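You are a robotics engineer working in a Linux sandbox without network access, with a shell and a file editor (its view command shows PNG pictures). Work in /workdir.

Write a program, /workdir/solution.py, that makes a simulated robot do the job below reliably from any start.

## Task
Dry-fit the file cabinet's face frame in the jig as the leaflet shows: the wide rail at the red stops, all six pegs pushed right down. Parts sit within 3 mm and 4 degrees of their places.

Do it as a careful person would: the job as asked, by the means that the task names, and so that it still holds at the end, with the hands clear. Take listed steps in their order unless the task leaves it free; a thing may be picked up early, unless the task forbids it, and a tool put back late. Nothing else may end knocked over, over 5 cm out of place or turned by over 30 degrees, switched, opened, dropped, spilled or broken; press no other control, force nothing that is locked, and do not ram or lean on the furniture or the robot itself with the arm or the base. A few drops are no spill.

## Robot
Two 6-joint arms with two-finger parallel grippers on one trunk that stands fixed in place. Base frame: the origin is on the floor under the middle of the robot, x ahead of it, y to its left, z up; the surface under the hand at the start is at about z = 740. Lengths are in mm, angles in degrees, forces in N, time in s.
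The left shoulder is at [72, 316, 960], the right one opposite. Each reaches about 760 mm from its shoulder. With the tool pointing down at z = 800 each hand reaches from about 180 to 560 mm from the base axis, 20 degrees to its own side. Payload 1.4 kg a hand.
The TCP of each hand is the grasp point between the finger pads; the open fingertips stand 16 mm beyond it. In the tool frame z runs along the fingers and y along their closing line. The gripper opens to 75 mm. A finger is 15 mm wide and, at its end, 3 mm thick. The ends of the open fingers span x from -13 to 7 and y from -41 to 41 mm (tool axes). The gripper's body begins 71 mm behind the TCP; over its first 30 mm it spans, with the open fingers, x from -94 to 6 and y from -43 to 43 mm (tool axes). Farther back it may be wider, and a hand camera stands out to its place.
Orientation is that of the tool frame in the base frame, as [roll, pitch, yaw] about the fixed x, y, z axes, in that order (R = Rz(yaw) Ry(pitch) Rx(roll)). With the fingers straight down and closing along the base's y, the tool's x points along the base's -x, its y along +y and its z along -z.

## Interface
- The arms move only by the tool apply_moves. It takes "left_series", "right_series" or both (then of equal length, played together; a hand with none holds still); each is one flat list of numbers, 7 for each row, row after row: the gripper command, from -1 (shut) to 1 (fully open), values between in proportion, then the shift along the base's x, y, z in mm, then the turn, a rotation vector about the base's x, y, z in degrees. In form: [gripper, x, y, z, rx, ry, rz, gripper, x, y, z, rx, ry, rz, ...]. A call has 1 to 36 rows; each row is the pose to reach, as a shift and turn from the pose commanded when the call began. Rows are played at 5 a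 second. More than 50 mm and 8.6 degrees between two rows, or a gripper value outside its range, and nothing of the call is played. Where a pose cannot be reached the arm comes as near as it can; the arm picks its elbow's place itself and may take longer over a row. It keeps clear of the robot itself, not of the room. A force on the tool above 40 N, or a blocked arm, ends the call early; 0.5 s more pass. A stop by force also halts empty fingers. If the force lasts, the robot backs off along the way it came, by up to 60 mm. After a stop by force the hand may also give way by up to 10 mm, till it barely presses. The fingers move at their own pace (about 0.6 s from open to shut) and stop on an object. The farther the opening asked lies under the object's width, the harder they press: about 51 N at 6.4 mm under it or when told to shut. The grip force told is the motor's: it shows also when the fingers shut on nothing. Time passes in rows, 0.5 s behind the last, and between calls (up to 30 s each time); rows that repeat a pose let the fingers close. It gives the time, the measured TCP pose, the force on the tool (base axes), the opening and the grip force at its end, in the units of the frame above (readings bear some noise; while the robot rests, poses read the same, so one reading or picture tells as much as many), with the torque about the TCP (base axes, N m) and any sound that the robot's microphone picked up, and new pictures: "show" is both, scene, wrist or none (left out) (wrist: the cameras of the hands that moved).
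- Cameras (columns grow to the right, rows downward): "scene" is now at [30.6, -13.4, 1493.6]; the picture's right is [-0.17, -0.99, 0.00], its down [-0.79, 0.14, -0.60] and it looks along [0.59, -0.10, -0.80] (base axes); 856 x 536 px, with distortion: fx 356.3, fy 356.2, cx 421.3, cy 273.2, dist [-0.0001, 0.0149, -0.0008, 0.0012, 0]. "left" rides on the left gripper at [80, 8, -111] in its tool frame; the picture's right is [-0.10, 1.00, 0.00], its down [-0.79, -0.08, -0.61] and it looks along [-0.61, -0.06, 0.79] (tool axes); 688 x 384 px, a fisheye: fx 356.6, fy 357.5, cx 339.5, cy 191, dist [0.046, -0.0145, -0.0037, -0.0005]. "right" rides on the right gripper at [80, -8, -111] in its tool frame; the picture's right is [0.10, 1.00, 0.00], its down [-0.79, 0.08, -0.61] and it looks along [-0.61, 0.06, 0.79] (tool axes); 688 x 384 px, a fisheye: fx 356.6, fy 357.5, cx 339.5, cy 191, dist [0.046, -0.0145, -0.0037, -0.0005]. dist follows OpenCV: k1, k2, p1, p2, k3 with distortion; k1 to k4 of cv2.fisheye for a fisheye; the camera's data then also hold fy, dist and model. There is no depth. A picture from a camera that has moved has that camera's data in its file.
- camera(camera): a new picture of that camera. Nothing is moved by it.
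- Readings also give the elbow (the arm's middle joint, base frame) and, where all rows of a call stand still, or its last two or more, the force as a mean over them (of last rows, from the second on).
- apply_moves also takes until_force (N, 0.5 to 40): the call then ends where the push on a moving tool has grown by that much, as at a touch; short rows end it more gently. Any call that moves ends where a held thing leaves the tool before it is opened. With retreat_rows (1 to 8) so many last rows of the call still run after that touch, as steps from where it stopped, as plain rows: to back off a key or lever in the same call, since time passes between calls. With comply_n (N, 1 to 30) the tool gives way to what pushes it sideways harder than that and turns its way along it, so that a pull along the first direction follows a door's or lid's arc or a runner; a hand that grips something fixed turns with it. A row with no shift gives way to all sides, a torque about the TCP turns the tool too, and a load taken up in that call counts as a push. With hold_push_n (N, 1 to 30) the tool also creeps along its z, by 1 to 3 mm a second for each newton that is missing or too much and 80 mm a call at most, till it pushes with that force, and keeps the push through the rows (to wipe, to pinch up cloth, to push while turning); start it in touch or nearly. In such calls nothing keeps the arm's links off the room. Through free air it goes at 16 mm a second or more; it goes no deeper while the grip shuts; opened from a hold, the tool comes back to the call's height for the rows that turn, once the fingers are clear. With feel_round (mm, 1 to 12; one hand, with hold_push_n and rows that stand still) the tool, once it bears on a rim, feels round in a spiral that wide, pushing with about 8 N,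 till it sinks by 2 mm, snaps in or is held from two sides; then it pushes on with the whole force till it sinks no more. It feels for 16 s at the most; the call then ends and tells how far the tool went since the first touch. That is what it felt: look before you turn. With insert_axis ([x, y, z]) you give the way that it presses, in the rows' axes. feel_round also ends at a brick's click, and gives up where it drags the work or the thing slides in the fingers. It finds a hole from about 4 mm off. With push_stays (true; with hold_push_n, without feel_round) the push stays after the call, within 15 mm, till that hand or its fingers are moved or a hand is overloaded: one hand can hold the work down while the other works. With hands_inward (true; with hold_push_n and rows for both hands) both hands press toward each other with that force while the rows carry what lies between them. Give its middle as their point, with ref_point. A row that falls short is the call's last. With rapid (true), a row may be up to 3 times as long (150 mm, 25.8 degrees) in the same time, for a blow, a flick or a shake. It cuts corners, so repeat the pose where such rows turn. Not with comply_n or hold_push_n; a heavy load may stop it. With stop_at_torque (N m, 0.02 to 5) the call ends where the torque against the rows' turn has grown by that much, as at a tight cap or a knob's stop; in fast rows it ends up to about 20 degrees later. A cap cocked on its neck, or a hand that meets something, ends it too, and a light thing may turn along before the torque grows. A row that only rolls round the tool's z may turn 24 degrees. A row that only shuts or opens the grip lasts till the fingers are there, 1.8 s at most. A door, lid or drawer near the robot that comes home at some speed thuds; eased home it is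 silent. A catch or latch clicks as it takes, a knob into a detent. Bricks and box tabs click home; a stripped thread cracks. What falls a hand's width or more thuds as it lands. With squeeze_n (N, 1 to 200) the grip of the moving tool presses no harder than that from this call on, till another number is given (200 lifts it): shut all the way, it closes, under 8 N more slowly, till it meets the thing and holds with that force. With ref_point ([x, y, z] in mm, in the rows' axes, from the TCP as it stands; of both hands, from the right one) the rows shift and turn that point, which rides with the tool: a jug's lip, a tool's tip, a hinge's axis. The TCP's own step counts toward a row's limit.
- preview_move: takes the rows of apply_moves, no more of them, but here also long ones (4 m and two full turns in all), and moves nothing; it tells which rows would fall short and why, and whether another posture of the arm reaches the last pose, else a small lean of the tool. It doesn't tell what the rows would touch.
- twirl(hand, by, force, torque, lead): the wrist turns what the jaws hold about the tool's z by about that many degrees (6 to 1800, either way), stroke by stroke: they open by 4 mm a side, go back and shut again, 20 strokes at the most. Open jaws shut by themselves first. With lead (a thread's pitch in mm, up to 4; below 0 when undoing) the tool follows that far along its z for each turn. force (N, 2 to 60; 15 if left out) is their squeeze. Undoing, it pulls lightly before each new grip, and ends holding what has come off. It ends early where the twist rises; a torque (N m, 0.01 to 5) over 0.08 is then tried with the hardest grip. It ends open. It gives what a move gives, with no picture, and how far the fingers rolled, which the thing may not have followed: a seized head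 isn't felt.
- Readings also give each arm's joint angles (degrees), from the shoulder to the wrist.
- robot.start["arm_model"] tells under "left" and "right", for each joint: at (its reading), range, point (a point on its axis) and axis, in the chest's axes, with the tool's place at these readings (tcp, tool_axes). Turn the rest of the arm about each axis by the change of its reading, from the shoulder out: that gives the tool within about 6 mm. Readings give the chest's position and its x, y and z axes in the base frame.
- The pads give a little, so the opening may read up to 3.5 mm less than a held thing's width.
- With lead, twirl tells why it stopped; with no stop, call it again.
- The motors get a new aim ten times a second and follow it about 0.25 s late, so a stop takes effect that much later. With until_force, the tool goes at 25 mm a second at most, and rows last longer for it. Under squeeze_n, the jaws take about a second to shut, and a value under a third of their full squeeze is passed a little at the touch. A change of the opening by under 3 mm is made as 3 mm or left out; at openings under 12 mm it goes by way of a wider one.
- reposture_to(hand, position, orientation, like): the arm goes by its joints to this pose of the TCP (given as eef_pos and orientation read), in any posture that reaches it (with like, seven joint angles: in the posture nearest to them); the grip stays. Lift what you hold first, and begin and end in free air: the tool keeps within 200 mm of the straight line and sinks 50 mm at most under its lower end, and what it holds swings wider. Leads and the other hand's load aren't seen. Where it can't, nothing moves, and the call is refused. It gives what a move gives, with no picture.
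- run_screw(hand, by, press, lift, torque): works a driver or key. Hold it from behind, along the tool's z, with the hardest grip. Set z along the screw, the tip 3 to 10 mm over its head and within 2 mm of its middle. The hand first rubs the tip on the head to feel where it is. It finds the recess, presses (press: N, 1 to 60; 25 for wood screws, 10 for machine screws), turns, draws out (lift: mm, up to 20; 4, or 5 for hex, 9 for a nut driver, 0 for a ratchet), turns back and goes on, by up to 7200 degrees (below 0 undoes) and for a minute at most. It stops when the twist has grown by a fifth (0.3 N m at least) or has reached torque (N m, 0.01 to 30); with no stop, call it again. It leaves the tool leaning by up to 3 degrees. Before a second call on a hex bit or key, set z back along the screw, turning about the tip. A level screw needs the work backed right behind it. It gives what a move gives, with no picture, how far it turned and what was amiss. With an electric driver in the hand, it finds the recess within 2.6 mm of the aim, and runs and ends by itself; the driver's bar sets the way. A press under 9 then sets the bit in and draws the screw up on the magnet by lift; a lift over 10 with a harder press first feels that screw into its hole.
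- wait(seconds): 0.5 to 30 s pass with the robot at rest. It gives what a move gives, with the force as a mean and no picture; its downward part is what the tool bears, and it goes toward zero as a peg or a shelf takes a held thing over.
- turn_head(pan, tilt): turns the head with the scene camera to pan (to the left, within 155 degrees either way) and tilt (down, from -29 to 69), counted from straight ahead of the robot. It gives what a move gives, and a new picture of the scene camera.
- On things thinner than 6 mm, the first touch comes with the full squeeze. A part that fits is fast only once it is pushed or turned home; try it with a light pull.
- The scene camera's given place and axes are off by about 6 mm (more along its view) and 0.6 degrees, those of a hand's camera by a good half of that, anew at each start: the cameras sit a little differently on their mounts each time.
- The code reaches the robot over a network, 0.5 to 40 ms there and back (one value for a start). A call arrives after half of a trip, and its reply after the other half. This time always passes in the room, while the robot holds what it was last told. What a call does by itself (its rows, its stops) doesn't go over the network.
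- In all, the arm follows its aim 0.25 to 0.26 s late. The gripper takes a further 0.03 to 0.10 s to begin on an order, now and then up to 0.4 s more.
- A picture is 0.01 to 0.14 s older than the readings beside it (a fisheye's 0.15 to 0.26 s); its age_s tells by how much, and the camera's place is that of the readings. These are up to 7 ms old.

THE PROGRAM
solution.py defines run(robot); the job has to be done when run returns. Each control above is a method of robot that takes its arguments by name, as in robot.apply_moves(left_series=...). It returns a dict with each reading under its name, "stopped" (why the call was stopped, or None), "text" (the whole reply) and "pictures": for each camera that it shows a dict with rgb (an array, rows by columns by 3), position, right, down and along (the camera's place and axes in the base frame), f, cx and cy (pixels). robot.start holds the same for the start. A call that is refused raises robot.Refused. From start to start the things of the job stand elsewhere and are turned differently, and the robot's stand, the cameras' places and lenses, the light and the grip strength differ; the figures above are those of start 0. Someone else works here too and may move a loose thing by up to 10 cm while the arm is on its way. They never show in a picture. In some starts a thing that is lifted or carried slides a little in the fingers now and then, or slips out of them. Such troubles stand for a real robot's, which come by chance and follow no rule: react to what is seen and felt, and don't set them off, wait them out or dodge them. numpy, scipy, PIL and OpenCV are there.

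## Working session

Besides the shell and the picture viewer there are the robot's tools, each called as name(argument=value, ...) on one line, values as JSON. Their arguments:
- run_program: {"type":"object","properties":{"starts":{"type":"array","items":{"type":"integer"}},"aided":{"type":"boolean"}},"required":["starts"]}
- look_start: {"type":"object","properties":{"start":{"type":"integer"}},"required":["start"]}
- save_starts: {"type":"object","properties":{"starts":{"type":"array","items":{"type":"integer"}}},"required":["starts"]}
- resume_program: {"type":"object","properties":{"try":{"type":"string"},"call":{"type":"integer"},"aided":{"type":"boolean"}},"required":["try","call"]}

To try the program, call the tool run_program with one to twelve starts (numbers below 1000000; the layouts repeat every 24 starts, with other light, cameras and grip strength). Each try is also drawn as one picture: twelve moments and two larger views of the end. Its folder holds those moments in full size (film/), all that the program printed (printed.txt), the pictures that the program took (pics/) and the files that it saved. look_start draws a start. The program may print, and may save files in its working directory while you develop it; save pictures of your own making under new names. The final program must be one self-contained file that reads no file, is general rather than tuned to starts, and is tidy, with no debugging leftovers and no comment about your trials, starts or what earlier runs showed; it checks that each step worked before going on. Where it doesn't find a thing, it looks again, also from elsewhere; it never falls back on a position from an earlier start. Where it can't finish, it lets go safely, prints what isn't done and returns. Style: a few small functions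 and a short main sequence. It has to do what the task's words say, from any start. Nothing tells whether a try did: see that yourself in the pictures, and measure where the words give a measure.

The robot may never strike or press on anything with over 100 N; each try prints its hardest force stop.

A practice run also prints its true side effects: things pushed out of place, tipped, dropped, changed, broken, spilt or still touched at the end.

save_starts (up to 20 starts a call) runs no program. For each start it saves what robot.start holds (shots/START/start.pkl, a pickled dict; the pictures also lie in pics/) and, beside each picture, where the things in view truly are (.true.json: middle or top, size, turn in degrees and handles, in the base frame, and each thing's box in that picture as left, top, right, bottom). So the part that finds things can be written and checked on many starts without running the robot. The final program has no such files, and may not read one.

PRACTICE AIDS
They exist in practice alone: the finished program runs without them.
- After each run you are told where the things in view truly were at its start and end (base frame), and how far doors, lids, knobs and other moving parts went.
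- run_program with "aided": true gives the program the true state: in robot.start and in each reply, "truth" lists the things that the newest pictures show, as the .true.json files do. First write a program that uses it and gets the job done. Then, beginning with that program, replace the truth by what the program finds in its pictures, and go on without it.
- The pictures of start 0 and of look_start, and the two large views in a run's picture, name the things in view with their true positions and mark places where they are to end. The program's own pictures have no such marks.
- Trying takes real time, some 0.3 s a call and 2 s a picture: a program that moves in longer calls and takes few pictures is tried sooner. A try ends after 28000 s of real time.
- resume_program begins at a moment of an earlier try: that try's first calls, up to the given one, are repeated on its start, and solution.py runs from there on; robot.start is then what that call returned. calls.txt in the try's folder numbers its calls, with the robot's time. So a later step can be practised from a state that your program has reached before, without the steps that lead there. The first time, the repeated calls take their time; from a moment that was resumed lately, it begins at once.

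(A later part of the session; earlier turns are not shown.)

```bash
cd /workdir && sed -n 1,420p solution.py
```

```text
"""Dry-fit the face frame in its jig: two stiles, the wide rail, two narrow rails, six pegs.

The known shapes are fitted to the edges in the pictures. That places the parts, and it tells
where each hand truly is, which the soft joints do not. Each part is taken, seen in the fingers,
tipped into its place and checked there. Whatever goes wrong raises Trouble: the hands let go,
the table is surveyed anew, and the job goes on from what is seen. The main sequence is at the end.

Lengths are in mm, angles in degrees, forces in N; a pose is a 4 x 4 matrix in the base frame.
"""
import contextlib
import itertools

import cv2
import numpy as np
from scipy.ndimage import gaussian_filter1d
from scipy.optimize import linprog
from scipy.spatial.transform import Rotation

TABLE = 740.0
SIDE = {"left": 1, "right": -1}
UP = np.array([0.0, 0.0, 1.0])
LIMITS = np.array([(-148, -88, 2, -88, 2, -118), (173, 118, 175, 88, 178, 118)])  # of the six joints
REACH = 504.0  # from shoulder to wrist
inv, norm = np.linalg.inv, np.linalg.norm


class Trouble(Exception):
    """A step did not go as expected."""


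# ---------------------------------------------------------------- poses and kinematics

def pose(x=0.0, y=0.0, z=0.0, yaw=0.0, pitch=0.0, roll=0.0):
    """4 x 4 pose(s); the arguments broadcast."""
    x, y, z, *angles = np.broadcast_arrays(x, y, z, roll, pitch, yaw)
    (cr, cp, cy), (sr, sp, sy) = np.cos(np.radians(angles)), np.sin(np.radians(angles))
    rows = [cy * cp, cy * sp * sr - sy * cr, cy * sp * cr + sy * sr, x,
            sy * cp, sy * sp * sr + cy * cr, sy * sp * cr - cy * sr, y,
            -sp, cp * sr, cp * cr, z, 0 * x, 0 * x, 0 * x, 0 * x + 1]
    return np.stack(rows, -1).reshape(x.shape + (4, 4))


def apply(frame, points):
    """Points (n, 3) of a frame, or of a stack of frames, in the outer axes."""
    return np.asarray(points, float) @ np.swapaxes(frame[..., :3, :3], -1, -2) + frame[..., None, :3, 3]


def twist(start, end):
    """Shift and rotation vector that lead from one pose to another."""
    turn = Rotation.from_matrix(end[..., :3, :3] @ np.swapaxes(start[..., :3, :3], -1, -2))
    return np.concatenate([end[..., :3, 3] - start[..., :3, 3], turn.as_rotvec(degrees=True)], -1)


def twisted(frame, change, pivot=None):
    """Pose(s) shifted, and turned about the pivot (their own origin if none is given)."""
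    change = np.asarray(change, float)
    pivot = frame[..., :3, 3] if pivot is None else pivot
    turn = Rotation.from_rotvec(change[..., 3:].reshape(-1, 3), degrees=True).as_matrix()
    turn = turn.reshape(change.shape[:-1] + (3, 3))
    move = pose(*np.moveaxis(pivot + change[..., :3] - (turn @ pivot[..., None])[..., 0], -1, 0))
    move[..., :3, :3] = turn
    return move @ frame


def raised(frame, height):
    return pose(z=height) @ frame


def in_steps(frames, shift, turn):
    """The poses after the first along straight lines through the frames, at most so far apart."""
    steps = []
    for start, end in itertools.pairwise(frames):
        way = twist(start, end)
        count = int(max(norm(way[:3]) / shift, norm(way[3:]) / turn)) + 1
        steps.append(twisted(start, np.outer(np.arange(1, count + 1) / count, way)))
    return np.concatenate(steps)


def yaw_of(frame):
    return np.degrees(np.arctan2(frame[..., 1, 0], frame[..., 0, 0]))


def tool_pose(x=0.0, y=0.0, z=0.0, heading=0.0, tilt=0.0):
    """Fingers down and swung by tilt toward the heading, which is where the hand's camera looks."""
    return pose(x, y, z, heading, 180.0 - np.asarray(tilt))


def joint_angles(side, tool):
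    """Joint angles (..., 6) of an arm for tool poses, and the stretch from shoulder to wrist."""
    wrist = apply(tool, [[-44, 0, -166.3]])[..., 0, :] - [60, 300 * side, 960]
    bearing = np.arctan2(wrist[..., 1], wrist[..., 0])
    cos, sin = np.cos(bearing)[..., None], np.sin(bearing)[..., None]
    out = cos * tool[..., 0, :3] + sin * tool[..., 1, :3]
    across = cos * tool[..., 1, :3] - sin * tool[..., 0, :3]
    pitch = np.arctan2(out[..., 2], tool[..., 2, 2]) % (2 * np.pi)
    r = np.hypot(wrist[..., 0], wrist[..., 1]) - 20 - 74.05 * np.sin(pitch)
    z = wrist[..., 2] - 74.05 * np.cos(pitch)
    upper, fore, stretch = 264, np.hypot(245, 60), np.hypot(r, z)
    bend = np.arccos((np.clip(stretch, 20, REACH) ** 2 - upper ** 2 - fore ** 2) / (2 * upper * fore))
    shoulder = np.arctan2(r, z) - np.arctan2(fore * np.sin(bend), upper + fore * np.cos(bend))
    elbow = bend + np.arctan2(60, 245)
    q = [-side * bearing, shoulder, elbow, pitch - shoulder - elbow,
         np.pi / 2 + side * np.arcsin(np.clip(across[..., 2], -1, 1)),
         -side * np.arctan2(across[..., 0], across[..., 1])]
    return np.degrees(np.stack(q, -1)), stretch


def joint_frames(side, q):
    """The frame behind each of the six joints, and that of the TCP."""
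    q = np.moveaxis(q, -1, 0)
    links = [pose(60, 300 * side, 960, yaw=-side * q[0]), pose(20, pitch=q[1]), pose(z=264, pitch=q[2]),
             pose(-60, 0, 245, pitch=q[3]), pose(z=74.05, roll=side * (90 - q[4])), pose(yaw=-side * q[5]),
             pose(44, 0, 166.3)]
    return list(itertools.accumulate(links, np.matmul))


def jacobian(side, q):
    """The twist of the tool for one degree of each joint."""
    *frames, tool = joint_frames(side, q)
    signs, columns = (-side, 1, 1, 1, -side, -side), (2, 1, 1, 1, 0, 2)
    axes = [sign * frame[..., :3, k] for frame, sign, k in zip(frames, signs, columns)]
    shifts = [np.radians(np.cross(axis, tool[..., :3, 3] - frame[..., :3, 3])) for axis, frame in zip(axes, frames)]
    return np.concatenate([np.stack(shifts, -1), np.stack(axes, -1)], -2)


# ---------------------------------------------------------------- shapes

BOARD, STOP, THICK = 12.5, 7.0, 19.0  # heights of the jig's board, of its stops and of a bar
LAP = THICK / 2
PEG_RADIUS, PEG_LENGTH, CHAMFER = 6.0, 40.0, 2.0
STILE_X, RAIL_Y = 181.0, (208.0, -100.8, -214.1)  # the bars' places, from the jig's middle
STILE_STEPS = (-245, -233.6, -182.4, 81.2, 120.4, 194.5, 233.7, 245)  # a stile's ends and notch walls
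HOLDER_X = np.arange(-105.0, 106, 42)  # the holes of the peg holder


def line(start, end, spacing=6.0):
    """Samples of a straight edge: rows of point, step along it and weight, which is less on long edges."""
    way = np.subtract(end, start)
    count, weight = max(2, round(norm(way) / spacing)), np.sqrt(40 / max(norm(way), 40))
    share = (np.arange(count) + 1.0) / (count + 1)
    return np.c_[start + share[:, None] * way, np.tile([*way / count, weight], (count, 1))]


def ring(x, y, z, radius, start=0.0, span=360.0, count=14):
    """Samples of a level circle or arc."""
    angle = np.radians(start + span * (np.arange(count) + 0.5) / count)
    cos, sin, step = np.cos(angle), np.sin(angle), radius * np.radians(span) / count
    points = np.c_[x + radius * cos, y + radius * sin, np.full(count, z)]
    return np.c_[points, -step * sin, step * cos, np.zeros(count), np.ones(count)]


def outline(x0, x1, y0, y1, z, spacing=6.0):
    """Samples of the four sides of a level oblong."""
    corners = [(x0, y0, z), (x1, y0, z), (x1, y1, z), (x0, y1, z)]
    return [line(corners[k - 1], corners[k], spacing) for k in range(4)]


class Body:
    """A rigid thing: boxes (x0, x1, y0, y1, z0, z1) that it fills and samples of its edges."""

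    def __init__(self, name, boxes, edges, at=None):
        self.name, self.pose, self.last, self.tries, self.quarter = name, at, at, 0, 0
        self.low, self.high = np.array(boxes, float)[:, 0::2], np.array(boxes, float)[:, 1::2]
        self.samples = np.vstack([np.zeros((0, 7)), *edges])
        self.width, self.weight = 2 * self.high[0, 1], 6e-6 * np.prod(self.high.max(0) - self.low.min(0))

    def edges(self, _eye):
        return self.samples

    def hides(self, eye, points):
        """Which of the points are hidden from the eye by this body."""
        back = inv(self.pose)
        eye = apply(back, [eye])[0]
        way = apply(back, points) - eye + 1e-9
        first, second = (self.low[:, None] + 0.2 - eye) / way, (self.high[:, None] - 0.2 - eye) / way
        enter, leave = np.minimum(first, second).max(2), np.maximum(first, second).min(2)
        return ((enter < leave) & (enter < 1) & (leave > 0)).any(0)

    def distance(self, points):
        """How far the points (..., 3) are from this body; negative inside."""
        local = (points - self.pose[:3, 3]) @ self.pose[:3, :3]
        gaps = np.abs(local[..., None, :] - (self.low + self.high) / 2) - (self.high - self.low) / 2
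        return (norm(np.maximum(gaps, 0), axis=-1) + np.minimum(gaps.max(-1), 0)).min(-1)

    def lose(self):
        """Forget where it is, but for the place to look first."""
        self.last, self.pose = self.pose, None

    def skin(self):
        """Points along the edges of the box round this body."""
        (x0, y0, z0), (x1, y1, z1) = self.low.min(0), self.high.max(0)
        corners = list(itertools.product((x0, x1), (y0, y1), (z0, z1)))
        return np.vstack([corners, np.vstack(outline(x0, x1, y0, y1, z0, 16) + outline(x0, x1, y0, y1, z1, 40))[:, :3]])


class Bar(Body):
    """A stile or rail. Its origin is under its middle and its z up, whichever side it lies on."""

    def __init__(self, name, boxes, edges):
        super().__init__(name, boxes, edges)
        self.upright = self.low, self.high, self.samples

    def lay(self, quarter):
        """Have it lie rolled by so many quarter turns from the right way up."""
        low, high, samples = self.upright
        self.quarter = quarter % 4
        self.width, height = np.roll([2 * high[0, 1], THICK], quarter)
        frame = pose(z=height / 2, roll=90 * quarter) @ pose(z=-LAP)
        self.low, self.high = np.sort([apply(frame, low), apply(frame, high)], 0)
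        self.samples = np.c_[apply(frame, samples[:, :3]), samples[:, 3:6] @ frame[:3, :3].T, samples[:, 6]]


class Peg(Body):
    """A peg; its origin is its middle, its z its axis."""

    def __init__(self, at):
        half, side = PEG_LENGTH / 2, 0.7 * PEG_RADIUS
        super().__init__("peg", [(-side, side, -side, side, -half, half)], [], at)
        self.width = 2 * PEG_RADIUS

    def edges(self, eye):
        """Samples of its outline as it shows from the eye."""
        x, y, z = apply(inv(self.pose), [eye])[0]
        half, bearing = PEG_LENGTH / 2, np.degrees(np.arctan2(y, x))
        edges = []
        for sign in (1, -1):
            flank = np.radians(bearing) + sign * np.arccos(min(1, PEG_RADIUS / np.hypot(x, y)))
            u, v = PEG_RADIUS * np.cos(flank), PEG_RADIUS * np.sin(flank)
            edges.append(line((u, v, CHAMFER - half), (u, v, half - CHAMFER), 2.0))
            start = bearing - 63 + 180 * (sign * z > half)
            face = ring(0, 0, sign * half, PEG_RADIUS - CHAMFER, start, 126, 9)
            rim = ring(0, 0, sign * (half - CHAMFER), PEG_RADIUS, start, 126, 9)
            outermost = np.abs(face[:, :2] @ (x, y)) / (PEG_RADIUS - CHAMFER) > abs(sign * z - half)
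            edges.append(np.where(outermost[:, None], face, rim) * [1, 1, 1, 2, 2, 2, 1])
        return np.vstack(edges)

    def distance(self, points):
        local = (points - self.pose[:3, 3]) @ self.pose[:3, :3]
        return np.maximum(np.hypot(local[..., 0], local[..., 1]) - PEG_RADIUS, np.abs(local[..., 2]) - PEG_LENGTH / 2)


def make_jig():
    """Origin on the board's top; the red stops are toward +y."""
    boxes = [(-221.3, 221.3, -271.5, 271.5, -BOARD, 0)]
    for sign in (1, -1):
        for x0, x1, spans in ((146, 161, ((123, 166.2), (-178.4, -135.2))), (201, 216, ((123, 166.2), (-178.4, -135.2))),
                              (151.4, 211, ((245.9, 267), (-267, -245.9)))):
            boxes += [(*sorted((sign * x0, sign * x1)), *span, 0, STOP) for span in spans]
    edges = [edge for k, box in enumerate(boxes) for z in box[4:] for edge in outline(*box[:4], z, 5 if k else 10)]
    edges += [ring(x, y, 0, 3.5, count=8) for x in (100, -100) for y in (255.3, -255.3)]
    return Body("jig", boxes, edges)


def make_stile():
    """Its notches face up; the wide one is toward -x."""
    boxes, edges = [(-245, 245, -19, 19, 0, LAP)], outline(-245, 245, -19, 19, 0)
    for k, (x0, x1) in enumerate(itertools.pairwise(STILE_STEPS)):
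        edges += outline(x0, x1, -19, 19, LAP if k % 2 else THICK)
        boxes += [] if k % 2 else [(x0, x1, -19, 19, 0, THICK)]
    return Bar("stile", boxes, edges + [ring(-y, 0, z, 6.2) for y in RAIL_Y for z in (0, LAP)])


def make_rail(name, width):
    """Its laps face down."""
    half, shoulder = width / 2, 161.4
    edges = outline(-200, 200, -half, half, THICK) + outline(-shoulder, shoulder, -half, half, 0)
    for sign in (1, -1):
        edges += outline(sign * shoulder, sign * 200, -half, half, LAP)
        edges += [ring(sign * STILE_X, 0, z, 6.15) for z in (LAP, THICK)]
    return Bar(name, [(-200, 200, -half, half, LAP, THICK), (-shoulder, shoulder, -half, half, 0, THICK)], edges)


def make_bars():
    return [make_stile(), make_stile(), make_rail("wide rail", 50)] + [make_rail("narrow rail", 38) for _ in range(2)]


def make_holder():
    """The block that the pegs come in; origin under its middle."""
    edges = outline(-130, 130, -18, 18, 0) + outline(-130, 130, -18, 18, 20)
    return Body("holder", [(-130, 130, -18, 18, 0, 20)], edges + [ring(x, 0, 20, 6.5, count=10) for x in HOLDER_X])


# The plate that the robot's arms stand on.
PLATE = Body("plate", [(-200, 162.6, -432, 432, 795, 860)], [line((162.6, -432, 860), (162.6, 432, 860), 12)]
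             + [line((110, y, 860), (162.6, y, 860)) for y in (432, -432)], pose())


def finger_outlines(opening):
    """Each finger's outline in the tool's axes: up its far inner edge, down its near outer one."""
    corners = np.array([(-62, 0.8, -66), (-35.8, 0.8, -25.5), (-16.1, 0.8, 5.2), (-5.9, 0.8, 16), (6, 0.8, 16),
                        (6, 3, 16), (6.3, 7.6, -12), (6.3, 19.7, -40.5), (6.3, 30, -62), (6.3, 30, -80)])
    return [(corners + [0, opening / 2, 0]) * [1, sign, 1] for sign in (1, -1)]


def make_fingers(opening, at):
    edges = [line(corners[k], corners[k + 1], 2.0) for corners in finger_outlines(opening) for k in (1, 2, 4, 5, 6)]
    return Body("fingers", [(-94, 6, -43, 43, -101, -71)], edges, at)


def gripper_points(opening):
    """Points on the skin of a gripper, its camera and its wrist, in the tool's axes."""
    near = np.array([(6, 3, 16), (6, 8, -12), (6, 20, -40), (6, 30, -62), (6, 30, -80)])
    far = np.array([(-6, 3, 16), (-16, 5, 5), (-55, 20, -40), (-94, 30, -62), (-94, 30, -80)])
    edges = [line(a * [1, thick, 1], b * [1, thick, 1], 4 + 12 * (a[2] < -20))[:, :3] for thick in (0, 1)
             for side in (near, far) for a, b in itertools.pairwise(side)]
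    finger = np.vstack(edges + [near, far, [(x, 0, 16) for x in (-6, 6)]]) + [0, opening / 2, 0]
    rest = outline(-94, 6, -48, 48, -66, 25) + outline(-94, 6, -48, 48, -101, 25)
    rest += [line((6, 0, -110), (74, 0, -110), 20)] + [ring(-44, 0, z, 36, count=10) for z in (-130, -166, -205)]
    camera = list(itertools.product((74, 102), (-22, 0, 22), (-134, -106)))
    return np.vstack([finger, finger * [1, -1, 1], np.vstack(rest)[:, :3], camera])


# ---------------------------------------------------------------- fitting shapes to pictures

GOOD_FIT = 0.66  # the share of its edges that a picture has to show for a bar to count as seen


class View:
    """A picture with its lens and its pose (x to the right, y down, z along the view)."""

    def __init__(self, picture):
        self.rgb, self.fisheye = picture["rgb"], picture["model"] == "fisheye"
        self.tone = self.rgb.astype(np.float32) + 8
        self.tone /= 2 * np.sqrt(cv2.GaussianBlur(self.tone, (0, 0), 12))
        self.focal, self.centre = np.array([picture["f"], picture["fy"]]), np.array([picture["cx"], picture["cy"]])
        self.lens = np.array(picture["dist"], float)
        self.pose = np.eye(4)
        self.pose[:3, :3] = Rotation.from_matrix(np.c_[picture["right"], picture["down"], picture["along"]]).as_matrix()
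        self.pose[:3, 3] = picture["position"]
        self.clear = np.ones(self.rgb.shape[:2], np.float32)

    def project(self, points):
        """Pixels of points (..., 3); those behind the camera land far outside."""
        x, y, z = np.moveaxis((points - self.pose[:3, 3]) @ self.pose[:3, :3], -1, 0)
        k = self.lens
        if self.fisheye:
            off = np.hypot(x, y) + 1e-9
            angle = np.minimum(np.arctan2(off, z), 1.3)
            scale = angle * np.polyval([*k[3::-1], 1], angle ** 2) / off
            return np.stack([x * scale, y * scale], -1) * self.focal + self.centre
        x, y = x / np.maximum(z, 1), y / np.maximum(z, 1)
        r2 = np.minimum(x * x + y * y, 9)
        scale = np.polyval([k[4], k[1], k[0], 1], r2) + 2 * (k[2] * y + k[3] * x)
        return np.stack([x * scale + k[3] * r2, y * scale + k[2] * r2], -1) * self.focal + self.centre

    def sees(self, points, bodies):
        """Which of the points (n, 3) show in the picture."""
        shown = sample(self.clear, self.project(points)) > 0.99
        for body in bodies:
            shown[shown] = ~body.hides(self.pose[:3, 3], points[shown])
        return shown

    def fill(self, image, corners, value, margin=1):
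        """Fill in an image what a flat shape with these corners covers."""
        border = np.vstack([line(corners[k - 1], corners[k], 3.0) for k in range(len(corners))])[:, :3]
        border = [np.int32(self.project(border).round())]
        cv2.polylines(cv2.fillPoly(image, border, value), border, True, value, margin)

    def paint(self, image, body, value):
        """Fill in an image what the top of a body covers."""
        (x0, y0, _), (x1, y1, z) = body.low.min(0), body.high.max(0)
        self.fill(image, apply(body.pose, [(x0, y0, z), (x1, y0, z), (x1, y1, z), (x0, y1, z)]), value)

    def mask_gripper(self, tool, opening):
        """Leave out of the picture what the hand's own fingers and their rack cover."""
        shapes = [[(7, -70, -65), (7, 70, -65), (7, 70, -130), (7, -70, -130)]]
        for corners in finger_outlines(opening):
            root = corners[-1] * [1, 0, 1] + corners[0] * [0, 1, 0]
            shapes += [[*corners[:5], root], [*corners[4:], root]]
        for shape in shapes:
            self.fill(self.clear, apply(tool, shape), 0, 5)

    def mask_arm(self, hand):
        """Leave out of the scene camera's picture what an arm covers."""
        joints = np.array(joint_frames(hand.side, joint_angles(hand.side, hand.read)[0]))[:6, :3, 3]
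        arm = np.vstack([line(a, b, 15)[:, :3] for a, b in itertools.pairwise(joints[1:])])
        for points, radius in ((arm, 55), (apply(hand.pose, gripper_points(hand.opening)), 5)):
            for point, pixel in zip(points, self.project(points)):
                reach = radius * self.focal[0] / norm(point - self.pose[:3, 3])
                cv2.circle(self.clear, np.int32(pixel).tolist(), round(reach), 0, -1)
        skin = gripper_points(hand.opening)
        for part in (skin[:, 0] < 7) & (skin[:, 2] < -60), (skin[:, 0] > 0) & (skin[:, 2] < -100), \
                (skin[:, 2] > -63) & (skin[:, 1] > 0), (skin[:, 2] > -63) & (skin[:, 1] < 0):
            cv2.fillConvexPoly(self.clear, cv2.convexHull(np.int32(self.project(apply(hand.pose, skin[part])))), 0)


def sample(image, pixels, how=cv2.INTER_LINEAR):
    """An image's values at pixels (..., 2); zero outside."""
    count = pixels.size // 2
    rows = np.resize(pixels.astype(np.float32), (count // 256 + 1, 256, 2))
    values = cv2.remap(image, rows, None, how)
    return values.reshape(-1, *image.shape[2:])[:count].reshape(pixels.shape[:-1] + image.shape[2:])


class Slack:
    """Things that may lie off together: by basis @ x (a twist about the pivot), x unit normal."""

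    def __init__(self, things, basis, pivot=None):
        self.things, self.basis = things, np.array(basis, float)
        self.pivot = things[0].pose[:3, 3].copy() if pivot is None else pivot
        self.x, self.spread = np.zeros(self.basis.shape[1]), np.eye(self.basis.shape[1])

    def step(self, dx):
        self.x = self.x + dx
        for thing in self.things:
            thing.pose = twisted(thing.pose, self.basis @ dx, self.pivot)


def own_slack(thing, sigmas, frame=None):
    """Slack of one thing along and about its own axes, or those of a frame."""
    frame = thing.pose if frame is None else frame
    basis = np.kron(np.eye(2), frame[:3, :3]) * sigmas
    return Slack([thing], basis[:, np.nonzero(sigmas)[0]], frame[:3, 3].copy())


def edge_profiles(view, bodies, others, slacks, reach):
    """For each visible edge sample: the contrast across it up to reach pixels to each side, the
    pixels it moves by for each unknown, its weight, and the number of its body."""
    eye = view.pose[:3, 3]
    local = [body.edges(eye) for body in bodies]
```

run_program(starts=[1000,1001,1002,1003,1004,1005,1006,1007,1008,1009,1010,1011], aided=false)

```text
start 1000: the program ran to its end; ended at 1016 s after 572 calls; force stops 0; side effects: none; picture: runs/032_start1000/film.png
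truly, at the start (base frame, mm): maple stile middle [671.0, 225.0, 750.0], turned 178.0 degrees; maple stile middle [546.0, -407.0, 750.0], turned 2.0 degrees; wide maple rail middle [446.0, 328.0, 749.0], turned -95.0 degrees; narrow maple rail middle [443.0, -507.0, 749.0], turned -95.0 degrees; narrow maple rail middle [502.0, -594.0, 749.0], turned 88.0 degrees; walnut peg middle [289.0, 444.0, 760.0], turned 154.0 degrees; walnut peg middle [466.0, 461.0, 760.0], turned 7.0 degrees; walnut peg middle [429.0, 405.0, 766.0], turned -90.0 degrees; walnut peg middle [471.0, 405.0, 766.0], turned -90.0 degrees; walnut peg middle [513.0, 405.0, 766.0], turned -90.0 degrees; walnut peg middle [555.0, 405.0, 766.0], turned -90.0 degrees
truly, at the end (base frame, mm): maple stile middle [301.0, -80.0, 762.0], turned -90.0 degrees; maple stile middle [663.0, -80.0, 762.0], turned -90.0 degrees; wide maple rail middle [482.0, 128.0, 761.0], turned -90.0 degrees; narrow maple rail middle [482.0, -181.0, 761.0], turned -90.0 degrees; narrow maple rail middle [481.0, -294.0, 761.0], turned 90.0 degrees; walnut peg middle [663.0, -294.0, 772.0], turned 93.0 degrees; walnut peg middle [663.0, -181.0, 772.0], turned 117.0 degrees; walnut peg middle [663.0, 129.0, 772.0], turned -123.0 degrees; walnut peg middle [301.0, -181.0, 772.0], turned 160.0 degrees; walnut peg middle [301.0, 128.0, 772.0], turned 2.0 degrees; walnut peg middle [300.0, -294.0, 772.0], turned -110.0 degrees
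The face frame is fitted and pegged.

start 1001: the program ran to its end; ended at 989 s after 520 calls; force stops 0; side effects: none; picture: runs/032_start1001/film.png
truly, at the start (base frame, mm): maple stile middle [436.0, 293.0, 750.0], turned 1.0 degrees; maple stile middle [460.0, -359.0, 750.0], turned 1.0 degrees; wide maple rail middle [437.0, 375.0, 749.0], turned -92.0 degrees; narrow maple rail middle [384.0, -433.0, 749.0], turned -90.0 degrees; narrow maple rail middle [418.0, -551.0, 749.0], turned -83.0 degrees; walnut peg middle [160.0, 469.0, 760.0], turned 33.0 degrees; walnut peg middle [287.0, 455.0, 766.0], turned -90.0 degrees; walnut peg middle [329.0, 455.0, 766.0], turned -90.0 degrees; walnut peg middle [391.0, 429.0, 760.0], turned 148.0 degrees; walnut peg middle [413.0, 455.0, 766.0], turned -90.0 degrees; walnut peg middle [455.0, 455.0, 766.0], turned -90.0 degrees
truly, at the end (base frame, mm): maple stile middle [201.0, -30.0, 762.0], turned -90.0 degrees; maple stile middle [563.0, -30.0, 762.0], turned -90.0 degrees; wide maple rail middle [381.0, 178.0, 761.0], turned -90.0 degrees; narrow maple rail middle [381.0, -131.0, 761.0], turned -90.0 degrees; narrow maple rail middle [382.0, -244.0, 761.0], turned -90.0 degrees; walnut peg middle [563.0, -131.0, 772.0], turned -157.0 degrees; walnut peg middle [200.0, -131.0, 772.0], turned -124.0 degrees; walnut peg middle [562.0, 178.0, 772.0], turned -70.0 degrees; walnut peg middle [201.0, 178.0, 772.0], turned -170.0 degrees; walnut peg middle [563.0, -244.0, 772.0], turned 91.0 degrees; walnut peg middle [201.0, -244.0, 772.0], turned 57.0 degrees
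Starting over with a new look: the right arm stopped: stopped in row 7 (right hand): the held thing left the tool; the commanded pose is now the measured one
The face frame is fitted and pegged.

start 1002: the program ran to its end; ended at 709 s after 423 calls; force stops 0; side effects: none; picture: runs/032_start1002/film.png
truly, at the start (base frame, mm): maple stile middle [482.0, 397.0, 750.0], turned 0.0 degrees; maple stile middle [529.0, -243.0, 750.0], turned 3.0 degrees; wide maple rail middle [439.0, 459.0, 749.0], turned -90.0 degrees; narrow maple rail middle [540.0, -360.0, 749.0], turned -92.0 degrees; narrow maple rail middle [420.0, -439.0, 749.0], turned -88.0 degrees; walnut peg middle [275.0, 620.0, 760.0], turned 41.0 degrees; walnut peg middle [337.0, 555.0, 766.0], turned -90.0 degrees; walnut peg middle [379.0, 555.0, 766.0], turned -90.0 degrees; walnut peg middle [421.0, 555.0, 766.0], turned -90.0 degrees; walnut peg middle [456.0, 526.0, 760.0], turned 153.0 degrees; walnut peg middle [505.0, 555.0, 766.0], turned -90.0 degrees
truly, at the end (base frame, mm): maple stile middle [251.0, 70.0, 762.0], turned -90.0 degrees; maple stile middle [613.0, 70.0, 762.0], turned -90.0 degrees; wide maple rail middle [431.0, 278.0, 761.0], turned -90.0 degrees; narrow maple rail middle [432.0, -31.0, 761.0], turned -90.0 degrees; narrow maple rail middle [431.0, -144.0, 761.0], turned -90.0 degrees; walnut peg middle [613.0, -144.0, 772.0], turned -85.0 degrees; walnut peg middle [251.0, -31.0, 772.0], turned 169.0 degrees; walnut peg middle [251.0, -143.0, 772.0], turned -49.0 degrees; walnut peg middle [613.0, -31.0, 772.0], turned -157.0 degrees; walnut peg middle [250.0, 278.0, 772.0], turned -143.0 degrees; walnut peg middle [612.0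, 279.0, 772.0], turned -121.0 degrees; plywood partition middle [375.0, -790.0, 794.0], turned -90.0 degrees; thin back panel middle [455.0, -730.0, 791.0], turned 0.0 degrees; right grooved side middle [375.0, -850.0, 794.0], turned -90.0 degrees
The face frame is fitted and pegged.

start 1003: the program ran to its end; ended at 933 s after 534 calls; force stops 0; side effects: none; picture: runs/032_start1003/film.png
truly, at the start (base frame, mm): maple stile middle [423.0, 292.0, 750.0], turned 2.0 degrees; maple stile middle [429.0, -342.0, 750.0], turned 0.0 degrees; wide maple rail middle [380.0, 375.0, 749.0], turned -90.0 degrees; narrow maple rail middle [386.0, -422.0, 749.0], turned -90.0 degrees; narrow maple rail middle [388.0, -525.0, 749.0], turned 93.0 degrees; walnut peg middle [223.0, 516.0, 760.0], turned -59.0 degrees; walnut peg middle [287.0, 455.0, 766.0], turned -90.0 degrees; walnut peg middle [329.0, 455.0, 766.0], turned -90.0 degrees; walnut peg middle [371.0, 455.0, 766.0], turned -90.0 degrees; walnut peg middle [521.0, 429.0, 760.0], turned 88.0 degrees; walnut peg middle [455.0, 455.0, 766.0], turned -90.0 degrees
truly, at the end (base frame, mm): maple stile middle [201.0, -30.0, 762.0], turned -90.0 degrees; maple stile middle [563.0, -30.0, 762.0], turned -90.0 degrees; wide maple rail middle [381.0, 178.0, 761.0], turned -90.0 degrees; narrow maple rail middle [382.0, -131.0, 761.0], turned -90.0 degrees; narrow maple rail middle [382.0, -244.0, 761.0], turned 90.0 degrees; walnut peg middle [563.0, -131.0, 772.0], turned -109.0 degrees; walnut peg middle [562.0, -244.0, 772.0], turned 111.0 degrees; walnut peg middle [201.0, -244.0, 772.0], turned -108.0 degrees; walnut peg middle [562.0, 178.0, 772.0], turned -69.0 degrees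; walnut peg middle [200.0, 178.0, 772.0], turned -147.0 degrees; walnut peg middle [201.0, -131.0, 772.0], turned -162.0 degrees
The face frame is fitted and pegged.

start 1004: the program ran to its end; ended at 765 s after 445 calls; force stops 0; side effects: none; picture: runs/032_start1004/film.png
truly, at the start (base frame, mm): maple stile middle [486.0, 388.0, 750.0], turned -1.0 degrees; maple stile middle [493.0, -260.0, 750.0], turned -3.0 degrees; wide maple rail middle [497.0, 478.0, 749.0], turned -84.0 degrees; narrow maple rail middle [444.0, -335.0, 749.0], turned -87.0 degrees; narrow maple rail middle [499.0, -432.0, 749.0], turned -90.0 degrees; walnut peg middle [431.0, 612.0, 760.0], turned -103.0 degrees; walnut peg middle [387.0, 555.0, 766.0], turned -90.0 degrees; walnut peg middle [429.0, 555.0, 766.0], turned -90.0 degrees; walnut peg middle [471.0, 555.0, 766.0], turned -90.0 degrees; walnut peg middle [513.0, 555.0, 766.0], turned -90.0 degrees; walnut peg middle [555.0, 555.0, 766.0], turned -90.0 degrees
truly, at the end (base frame, mm): maple stile middle [301.0, 70.0, 762.0], turned -90.0 degrees; maple stile middle [663.0, 70.0, 762.0], turned -90.0 degrees; wide maple rail middle [482.0, 278.0, 761.0], turned -90.0 degrees; narrow maple rail middle [482.0, -31.0, 761.0], turned -90.0 degrees; narrow maple rail middle [482.0, -144.0, 761.0], turned -90.0 degrees; walnut peg middle [663.0, -31.0, 772.0], turned -142.0 degrees; walnut peg middle [301.0, -144.0, 772.0], turned -162.0 degrees; walnut peg middle [301.0, 278.0, 772.0], turned -16.0 degrees; walnut peg middle [663.0, 278.0, 772.0], turned -90.0 degrees; walnut peg middle [663.0, -144.0, 772.0], turned -161.0 degrees; walnut peg middle [301.0, -31.0, 772.0], turned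 79.0 degrees; plywood partition middle [425.0, -790.0, 794.0], turned -90.0 degrees
Starting over with a new look: the left arm stopped: stopped in row 33 (left hand): the held thing left the tool; the commanded pose is now the measured one
The face frame is fitted and pegged.

start 1005: the program ran to its end; ended at 841 s after 473 calls; force stops 0; side effects: none; picture: runs/032_start1005/film.png
truly, at the start (base frame, mm): maple stile middle [498.0, 234.0, 750.0], turned -2.0 degrees; maple stile middle [453.0, -407.0, 750.0], turned -1.0 degrees; wide maple rail middle [540.0, 321.0, 749.0], turned -86.0 degrees; narrow maple rail middle [437.0, -476.0, 749.0], turned -90.0 degrees; narrow maple rail middle [521.0, -581.0, 749.0], turned -97.0 degrees; walnut peg middle [333.0, 465.0, 760.0], turned 106.0 degrees; walnut peg middle [294.0, 492.0, 760.0], turned -5.0 degrees; walnut peg middle [379.0, 405.0, 766.0], turned -90.0 degrees; walnut peg middle [421.0, 405.0, 766.0], turned -90.0 degrees; walnut peg middle [463.0, 405.0, 766.0], turned -90.0 degrees; walnut peg middle [505.0, 405.0, 766.0], turned -90.0 degrees
truly, at the end (base frame, mm): maple stile middle [251.0, -80.0, 762.0], turned -90.0 degrees; maple stile middle [613.0, -80.0, 762.0], turned -90.0 degrees; wide maple rail middle [431.0, 128.0, 761.0], turned -90.0 degrees; narrow maple rail middle [431.0, -181.0, 761.0], turned -90.0 degrees; narrow maple rail middle [431.0, -294.0, 761.0], turned -90.0 degrees; walnut peg middle [612.0, -294.0, 772.0], turned -103.0 degrees; walnut peg middle [613.0, -180.0, 772.0], turned 168.0 degrees; walnut peg middle [251.0, 128.0, 772.0], turned -90.0 degrees; walnut peg middle [251.0, -181.0, 772.0], turned -122.0 degrees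; walnut peg middle [613.0, 128.0, 772.0], turned -93.0 degrees; walnut peg middle [250.0, -294.0, 772.0], turned -59.0 degrees
The face frame is fitted and pegged.

start 1006: the program ran to its end; ended at 844 s after 483 calls; force stops 0; side effects: none; picture: runs/032_start1006/film.png
truly, at the start (base frame, mm): maple stile middle [519.0, 289.0, 750.0], turned -2.0 degrees; maple stile middle [517.0, -344.0, 750.0], turned 1.0 degrees; wide maple rail middle [486.0, 364.0, 749.0], turned -91.0 degrees; narrow maple rail middle [479.0, -424.0, 749.0], turned -91.0 degrees; narrow maple rail middle [543.0, -484.0, 749.0], turned 91.0 degrees; walnut peg middle [272.0, 470.0, 760.0], turned 159.0 degrees; walnut peg middle [387.0, 455.0, 766.0], turned -90.0 degrees; walnut peg middle [429.0, 455.0, 766.0], turned -90.0 degrees; walnut peg middle [471.0, 455.0, 766.0], turned -90.0 degrees; walnut peg middle [531.0, 423.0, 760.0], turned 144.0 degrees; walnut peg middle [555.0, 455.0, 766.0], turned -90.0 degrees
truly, at the end (base frame, mm): maple stile middle [301.0, -30.0, 762.0], turned -90.0 degrees; maple stile middle [663.0, -30.0, 762.0], turned -90.0 degrees; wide maple rail middle [482.0, 178.0, 761.0], turned -90.0 degrees; narrow maple rail middle [481.0, -131.0, 761.0], turned -90.0 degrees; narrow maple rail middle [481.0, -244.0, 761.0], turned 90.0 degrees; walnut peg middle [663.0, -131.0, 772.0], turned 19.0 degrees; walnut peg middle [300.0, -131.0, 772.0], turned 101.0 degrees; walnut peg middle [662.0, 178.0, 772.0], turned -130.0 degrees; walnut peg middle [663.0, -244.0, 772.0], turned -141.0 degrees; walnut peg middle [301.0, 178.0, 772.0], turned -126.0 degrees; walnut peg middle [300.0, -244.0, 772.0], turned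 -40.0 degrees
The face frame is fitted and pegged.

start 1007: the program ran to its end; ended at 924 s after 490 calls; force stops 0; side effects: none; picture: runs/032_start1007/film.png
truly, at the start (base frame, mm): maple stile middle [435.0, 235.0, 750.0], turned 0.0 degrees; maple stile middle [446.0, -404.0, 750.0], turned -4.0 degrees; wide maple rail middle [376.0, 316.0, 749.0], turned -87.0 degrees; narrow maple rail middle [404.0, -500.0, 749.0], turned -90.0 degrees; narrow maple rail middle [414.0, -591.0, 749.0], turned -90.0 degrees; walnut peg middle [171.0, 428.0, 760.0], turned 104.0 degrees; walnut peg middle [287.0, 405.0, 766.0], turned -90.0 degrees; walnut peg middle [329.0, 405.0, 766.0], turned -90.0 degrees; walnut peg middle [371.0, 405.0, 766.0], turned -90.0 degrees; walnut peg middle [413.0, 405.0, 766.0], turned -90.0 degrees; walnut peg middle [455.0, 405.0, 766.0], turned -90.0 degrees
truly, at the end (base frame, mm): maple stile middle [201.0, -80.0, 762.0], turned -90.0 degrees; maple stile middle [563.0, -80.0, 762.0], turned -90.0 degrees; wide maple rail middle [382.0, 128.0, 761.0], turned -90.0 degrees; narrow maple rail middle [381.0, -181.0, 761.0], turned -90.0 degrees; narrow maple rail middle [382.0, -294.0, 761.0], turned -90.0 degrees; walnut peg middle [563.0, -182.0, 772.0], turned 34.0 degrees; walnut peg middle [201.0, 128.0, 772.0], turned -123.0 degrees; walnut peg middle [201.0, -181.0, 772.0], turned -124.0 degrees; walnut peg middle [563.0, -294.0, 772.0], turned 110.0 degrees; walnut peg middle [201.0, -294.0, 772.0], turned -110.0 degrees; walnut peg middle [563.0, 127.0, 772.0], turned 51.0 degrees
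The face frame is fitted and pegged.

start 1008: the program ran to its end; ended at 955 s after 540 calls; force stops 0; side effects: none; picture: runs/032_start1008/film.png
truly, at the start (base frame, mm): maple stile middle [537.0, 233.0, 750.0], turned -177.0 degrees; maple stile middle [533.0, -415.0, 750.0], turned -2.0 degrees; wide maple rail middle [478.0, 313.0, 749.0], turned -91.0 degrees; narrow maple rail middle [465.0, -501.0, 749.0], turned -90.0 degrees; narrow maple rail middle [482.0, -604.0, 749.0], turned -78.0 degrees; walnut peg middle [365.0, 429.0, 760.0], turned 2.0 degrees; walnut peg middle [387.0, 405.0, 766.0], turned -90.0 degrees; walnut peg middle [429.0, 405.0, 766.0], turned -90.0 degrees; walnut peg middle [500.0, 370.0, 760.0], turned 24.0 degrees; walnut peg middle [513.0, 405.0, 766.0], turned -90.0 degrees; walnut peg middle [555.0, 405.0, 766.0], turned -90.0 degrees
truly, at the end (base frame, mm): maple stile middle [301.0, -80.0, 762.0], turned -90.0 degrees; maple stile middle [663.0, -80.0, 762.0], turned -90.0 degrees; wide maple rail middle [481.0, 128.0, 761.0], turned -90.0 degrees; narrow maple rail middle [482.0, -181.0, 761.0], turned -90.0 degrees; narrow maple rail middle [482.0, -294.0, 761.0], turned -90.0 degrees; walnut peg middle [663.0, -181.0, 772.0], turned 119.0 degrees; walnut peg middle [300.0, -182.0, 772.0], turned -31.0 degrees; walnut peg middle [663.0, 128.0, 772.0], turned -109.0 degrees; walnut peg middle [301.0, 128.0, 772.0], turned 114.0 degrees; walnut peg middle [663.0, -294.0, 772.0], turned 21.0 degrees; walnut peg middle [301.0, -294.0, 772.0], turned -90.0 degrees
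The face frame is fitted and pegged.

start 1009: the program ran to its end; ended at 729 s after 421 calls; force stops 0; side effects: none; picture: runs/032_start1009/film.png
truly, at the start (base frame, mm): maple stile middle [454.0, 391.0, 750.0], turned -2.0 degrees; maple stile middle [568.0, -255.0, 750.0], turned -2.0 degrees; wide maple rail middle [387.0, 477.0, 749.0], turned -87.0 degrees; narrow maple rail middle [501.0, -372.0, 749.0], turned -89.0 degrees; narrow maple rail middle [418.0, -469.0, 749.0], turned -99.0 degrees; walnut peg middle [202.0, 565.0, 760.0], turned 45.0 degrees; walnut peg middle [337.0, 555.0, 766.0], turned -90.0 degrees; walnut peg middle [379.0, 555.0, 766.0], turned -90.0 degrees; walnut peg middle [421.0, 555.0, 766.0], turned -90.0 degrees; walnut peg middle [463.0, 555.0, 766.0], turned -90.0 degrees; walnut peg middle [505.0, 555.0, 766.0], turned -90.0 degrees; thin back panel middle [455.0, -730.0, 791.0], turned 0.0 degrees
truly, at the end (base frame, mm): maple stile middle [251.0, 70.0, 762.0], turned -90.0 degrees; maple stile middle [613.0, 70.0, 762.0], turned -90.0 degrees; wide maple rail middle [431.0, 278.0, 761.0], turned -90.0 degrees; narrow maple rail middle [431.0, -31.0, 761.0], turned -90.0 degrees; narrow maple rail middle [431.0, -144.0, 761.0], turned -90.0 degrees; walnut peg middle [612.0, -144.0, 772.0], turned -114.0 degrees; walnut peg middle [250.0, 278.0, 772.0], turned -90.0 degrees; walnut peg middle [612.0, 278.0, 772.0], turned 20.0 degrees; walnut peg middle [250.0, -144.0, 772.0], turned 19.0 degrees; walnut peg middle [613.0, -31.0, 772.0], turned -160.0 degrees; walnut peg middle [250.0, -31.0, 772.0], turned -110.0 degrees; plywood partition middle [375.0, -790.0, 794.0],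 turned -90.0 degrees; thin back panel middle [455.0, -730.0, 791.0], turned 0.0 degrees
The face frame is fitted and pegged.

start 1010: the program ran to its end; ended at 787 s after 459 calls; force stops 0; side effects: none; picture: runs/032_start1010/film.png
truly, at the start (base frame, mm): maple stile middle [445.0, 345.0, 750.0], turned 0.0 degrees; maple stile middle [432.0, -300.0, 750.0], turned -2.0 degrees; wide maple rail middle [419.0, 416.0, 749.0], turned -92.0 degrees; narrow maple rail middle [462.0, -397.0, 749.0], turned -89.0 degrees; narrow maple rail middle [503.0, -486.0, 749.0], turned -95.0 degrees; walnut peg middle [242.0, 565.0, 760.0], turned 17.0 degrees; walnut peg middle [324.0, 583.0, 760.0], turned 83.0 degrees; walnut peg middle [379.0, 505.0, 766.0], turned -90.0 degrees; walnut peg middle [419.0, 466.0, 746.0], turned 3.0 degrees; walnut peg middle [463.0, 505.0, 766.0], turned -90.0 degrees; walnut peg middle [505.0, 505.0, 766.0], turned -90.0 degrees
truly, at the end (base frame, mm): maple stile middle [251.0, 20.0, 762.0], turned -90.0 degrees; maple stile middle [613.0, 20.0, 762.0], turned -90.0 degrees; wide maple rail middle [431.0, 228.0, 761.0], turned -90.0 degrees; narrow maple rail middle [432.0, -81.0, 761.0], turned -90.0 degrees; narrow maple rail middle [431.0, -194.0, 761.0], turned -90.0 degrees; walnut peg middle [613.0, -81.0, 772.0], turned -24.0 degrees; walnut peg middle [612.0, -194.0, 772.0], turned -66.0 degrees; walnut peg middle [251.0, -81.0, 772.0], turned 161.0 degrees; walnut peg middle [251.0, 228.0, 772.0], turned 10.0 degrees; walnut peg middle [613.0, 228.0, 772.0], turned -84.0 degrees; walnut peg middle [251.0, -194.0, 772.0], turned -99.0 degrees; plywood partition middle [375.0,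 -840.0, 794.0], turned -90.0 degrees
The face frame is fitted and pegged.

start 1011: the program ran to its end; ended at 936 s after 521 calls; force stops 0; side effects: none; picture: runs/032_start1011/film.png
truly, at the start (base frame, mm): maple stile middle [507.0, 292.0, 750.0], turned 3.0 degrees; maple stile middle [463.0, -356.0, 750.0], turned 0.0 degrees; wide maple rail middle [426.0, 378.0, 749.0], turned -91.0 degrees; narrow maple rail middle [369.0, -425.0, 749.0], turned -93.0 degrees; narrow maple rail middle [436.0, -540.0, 749.0], turned -92.0 degrees; walnut peg middle [326.0, 512.0, 760.0], turned -44.0 degrees; walnut peg middle [287.0, 455.0, 766.0], turned -90.0 degrees; walnut peg middle [329.0, 455.0, 766.0], turned -90.0 degrees; walnut peg middle [371.0, 455.0, 766.0], turned -90.0 degrees; walnut peg middle [413.0, 455.0, 766.0], turned -90.0 degrees; walnut peg middle [455.0, 455.0, 766.0], turned -90.0 degrees
truly, at the end (base frame, mm): maple stile middle [201.0, -30.0, 762.0], turned -90.0 degrees; maple stile middle [563.0, -30.0, 762.0], turned -90.0 degrees; wide maple rail middle [382.0, 178.0, 761.0], turned -90.0 degrees; narrow maple rail middle [382.0, -131.0, 761.0], turned -90.0 degrees; narrow maple rail middle [382.0, -244.0, 761.0], turned -90.0 degrees; walnut peg middle [563.0, -131.0, 772.0], turned -93.0 degrees; walnut peg middle [563.0, 178.0, 772.0], turned 11.0 degrees; walnut peg middle [201.0, 178.0, 772.0], turned -124.0 degrees; walnut peg middle [201.0, -131.0, 772.0], turned -127.0 degrees; walnut peg middle [562.0, -244.0, 772.0], turned -29.0 degrees; walnut peg middle [200.0, -244.0, 772.0], turned 89.0 degrees
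The face frame is fitted and pegged.
```

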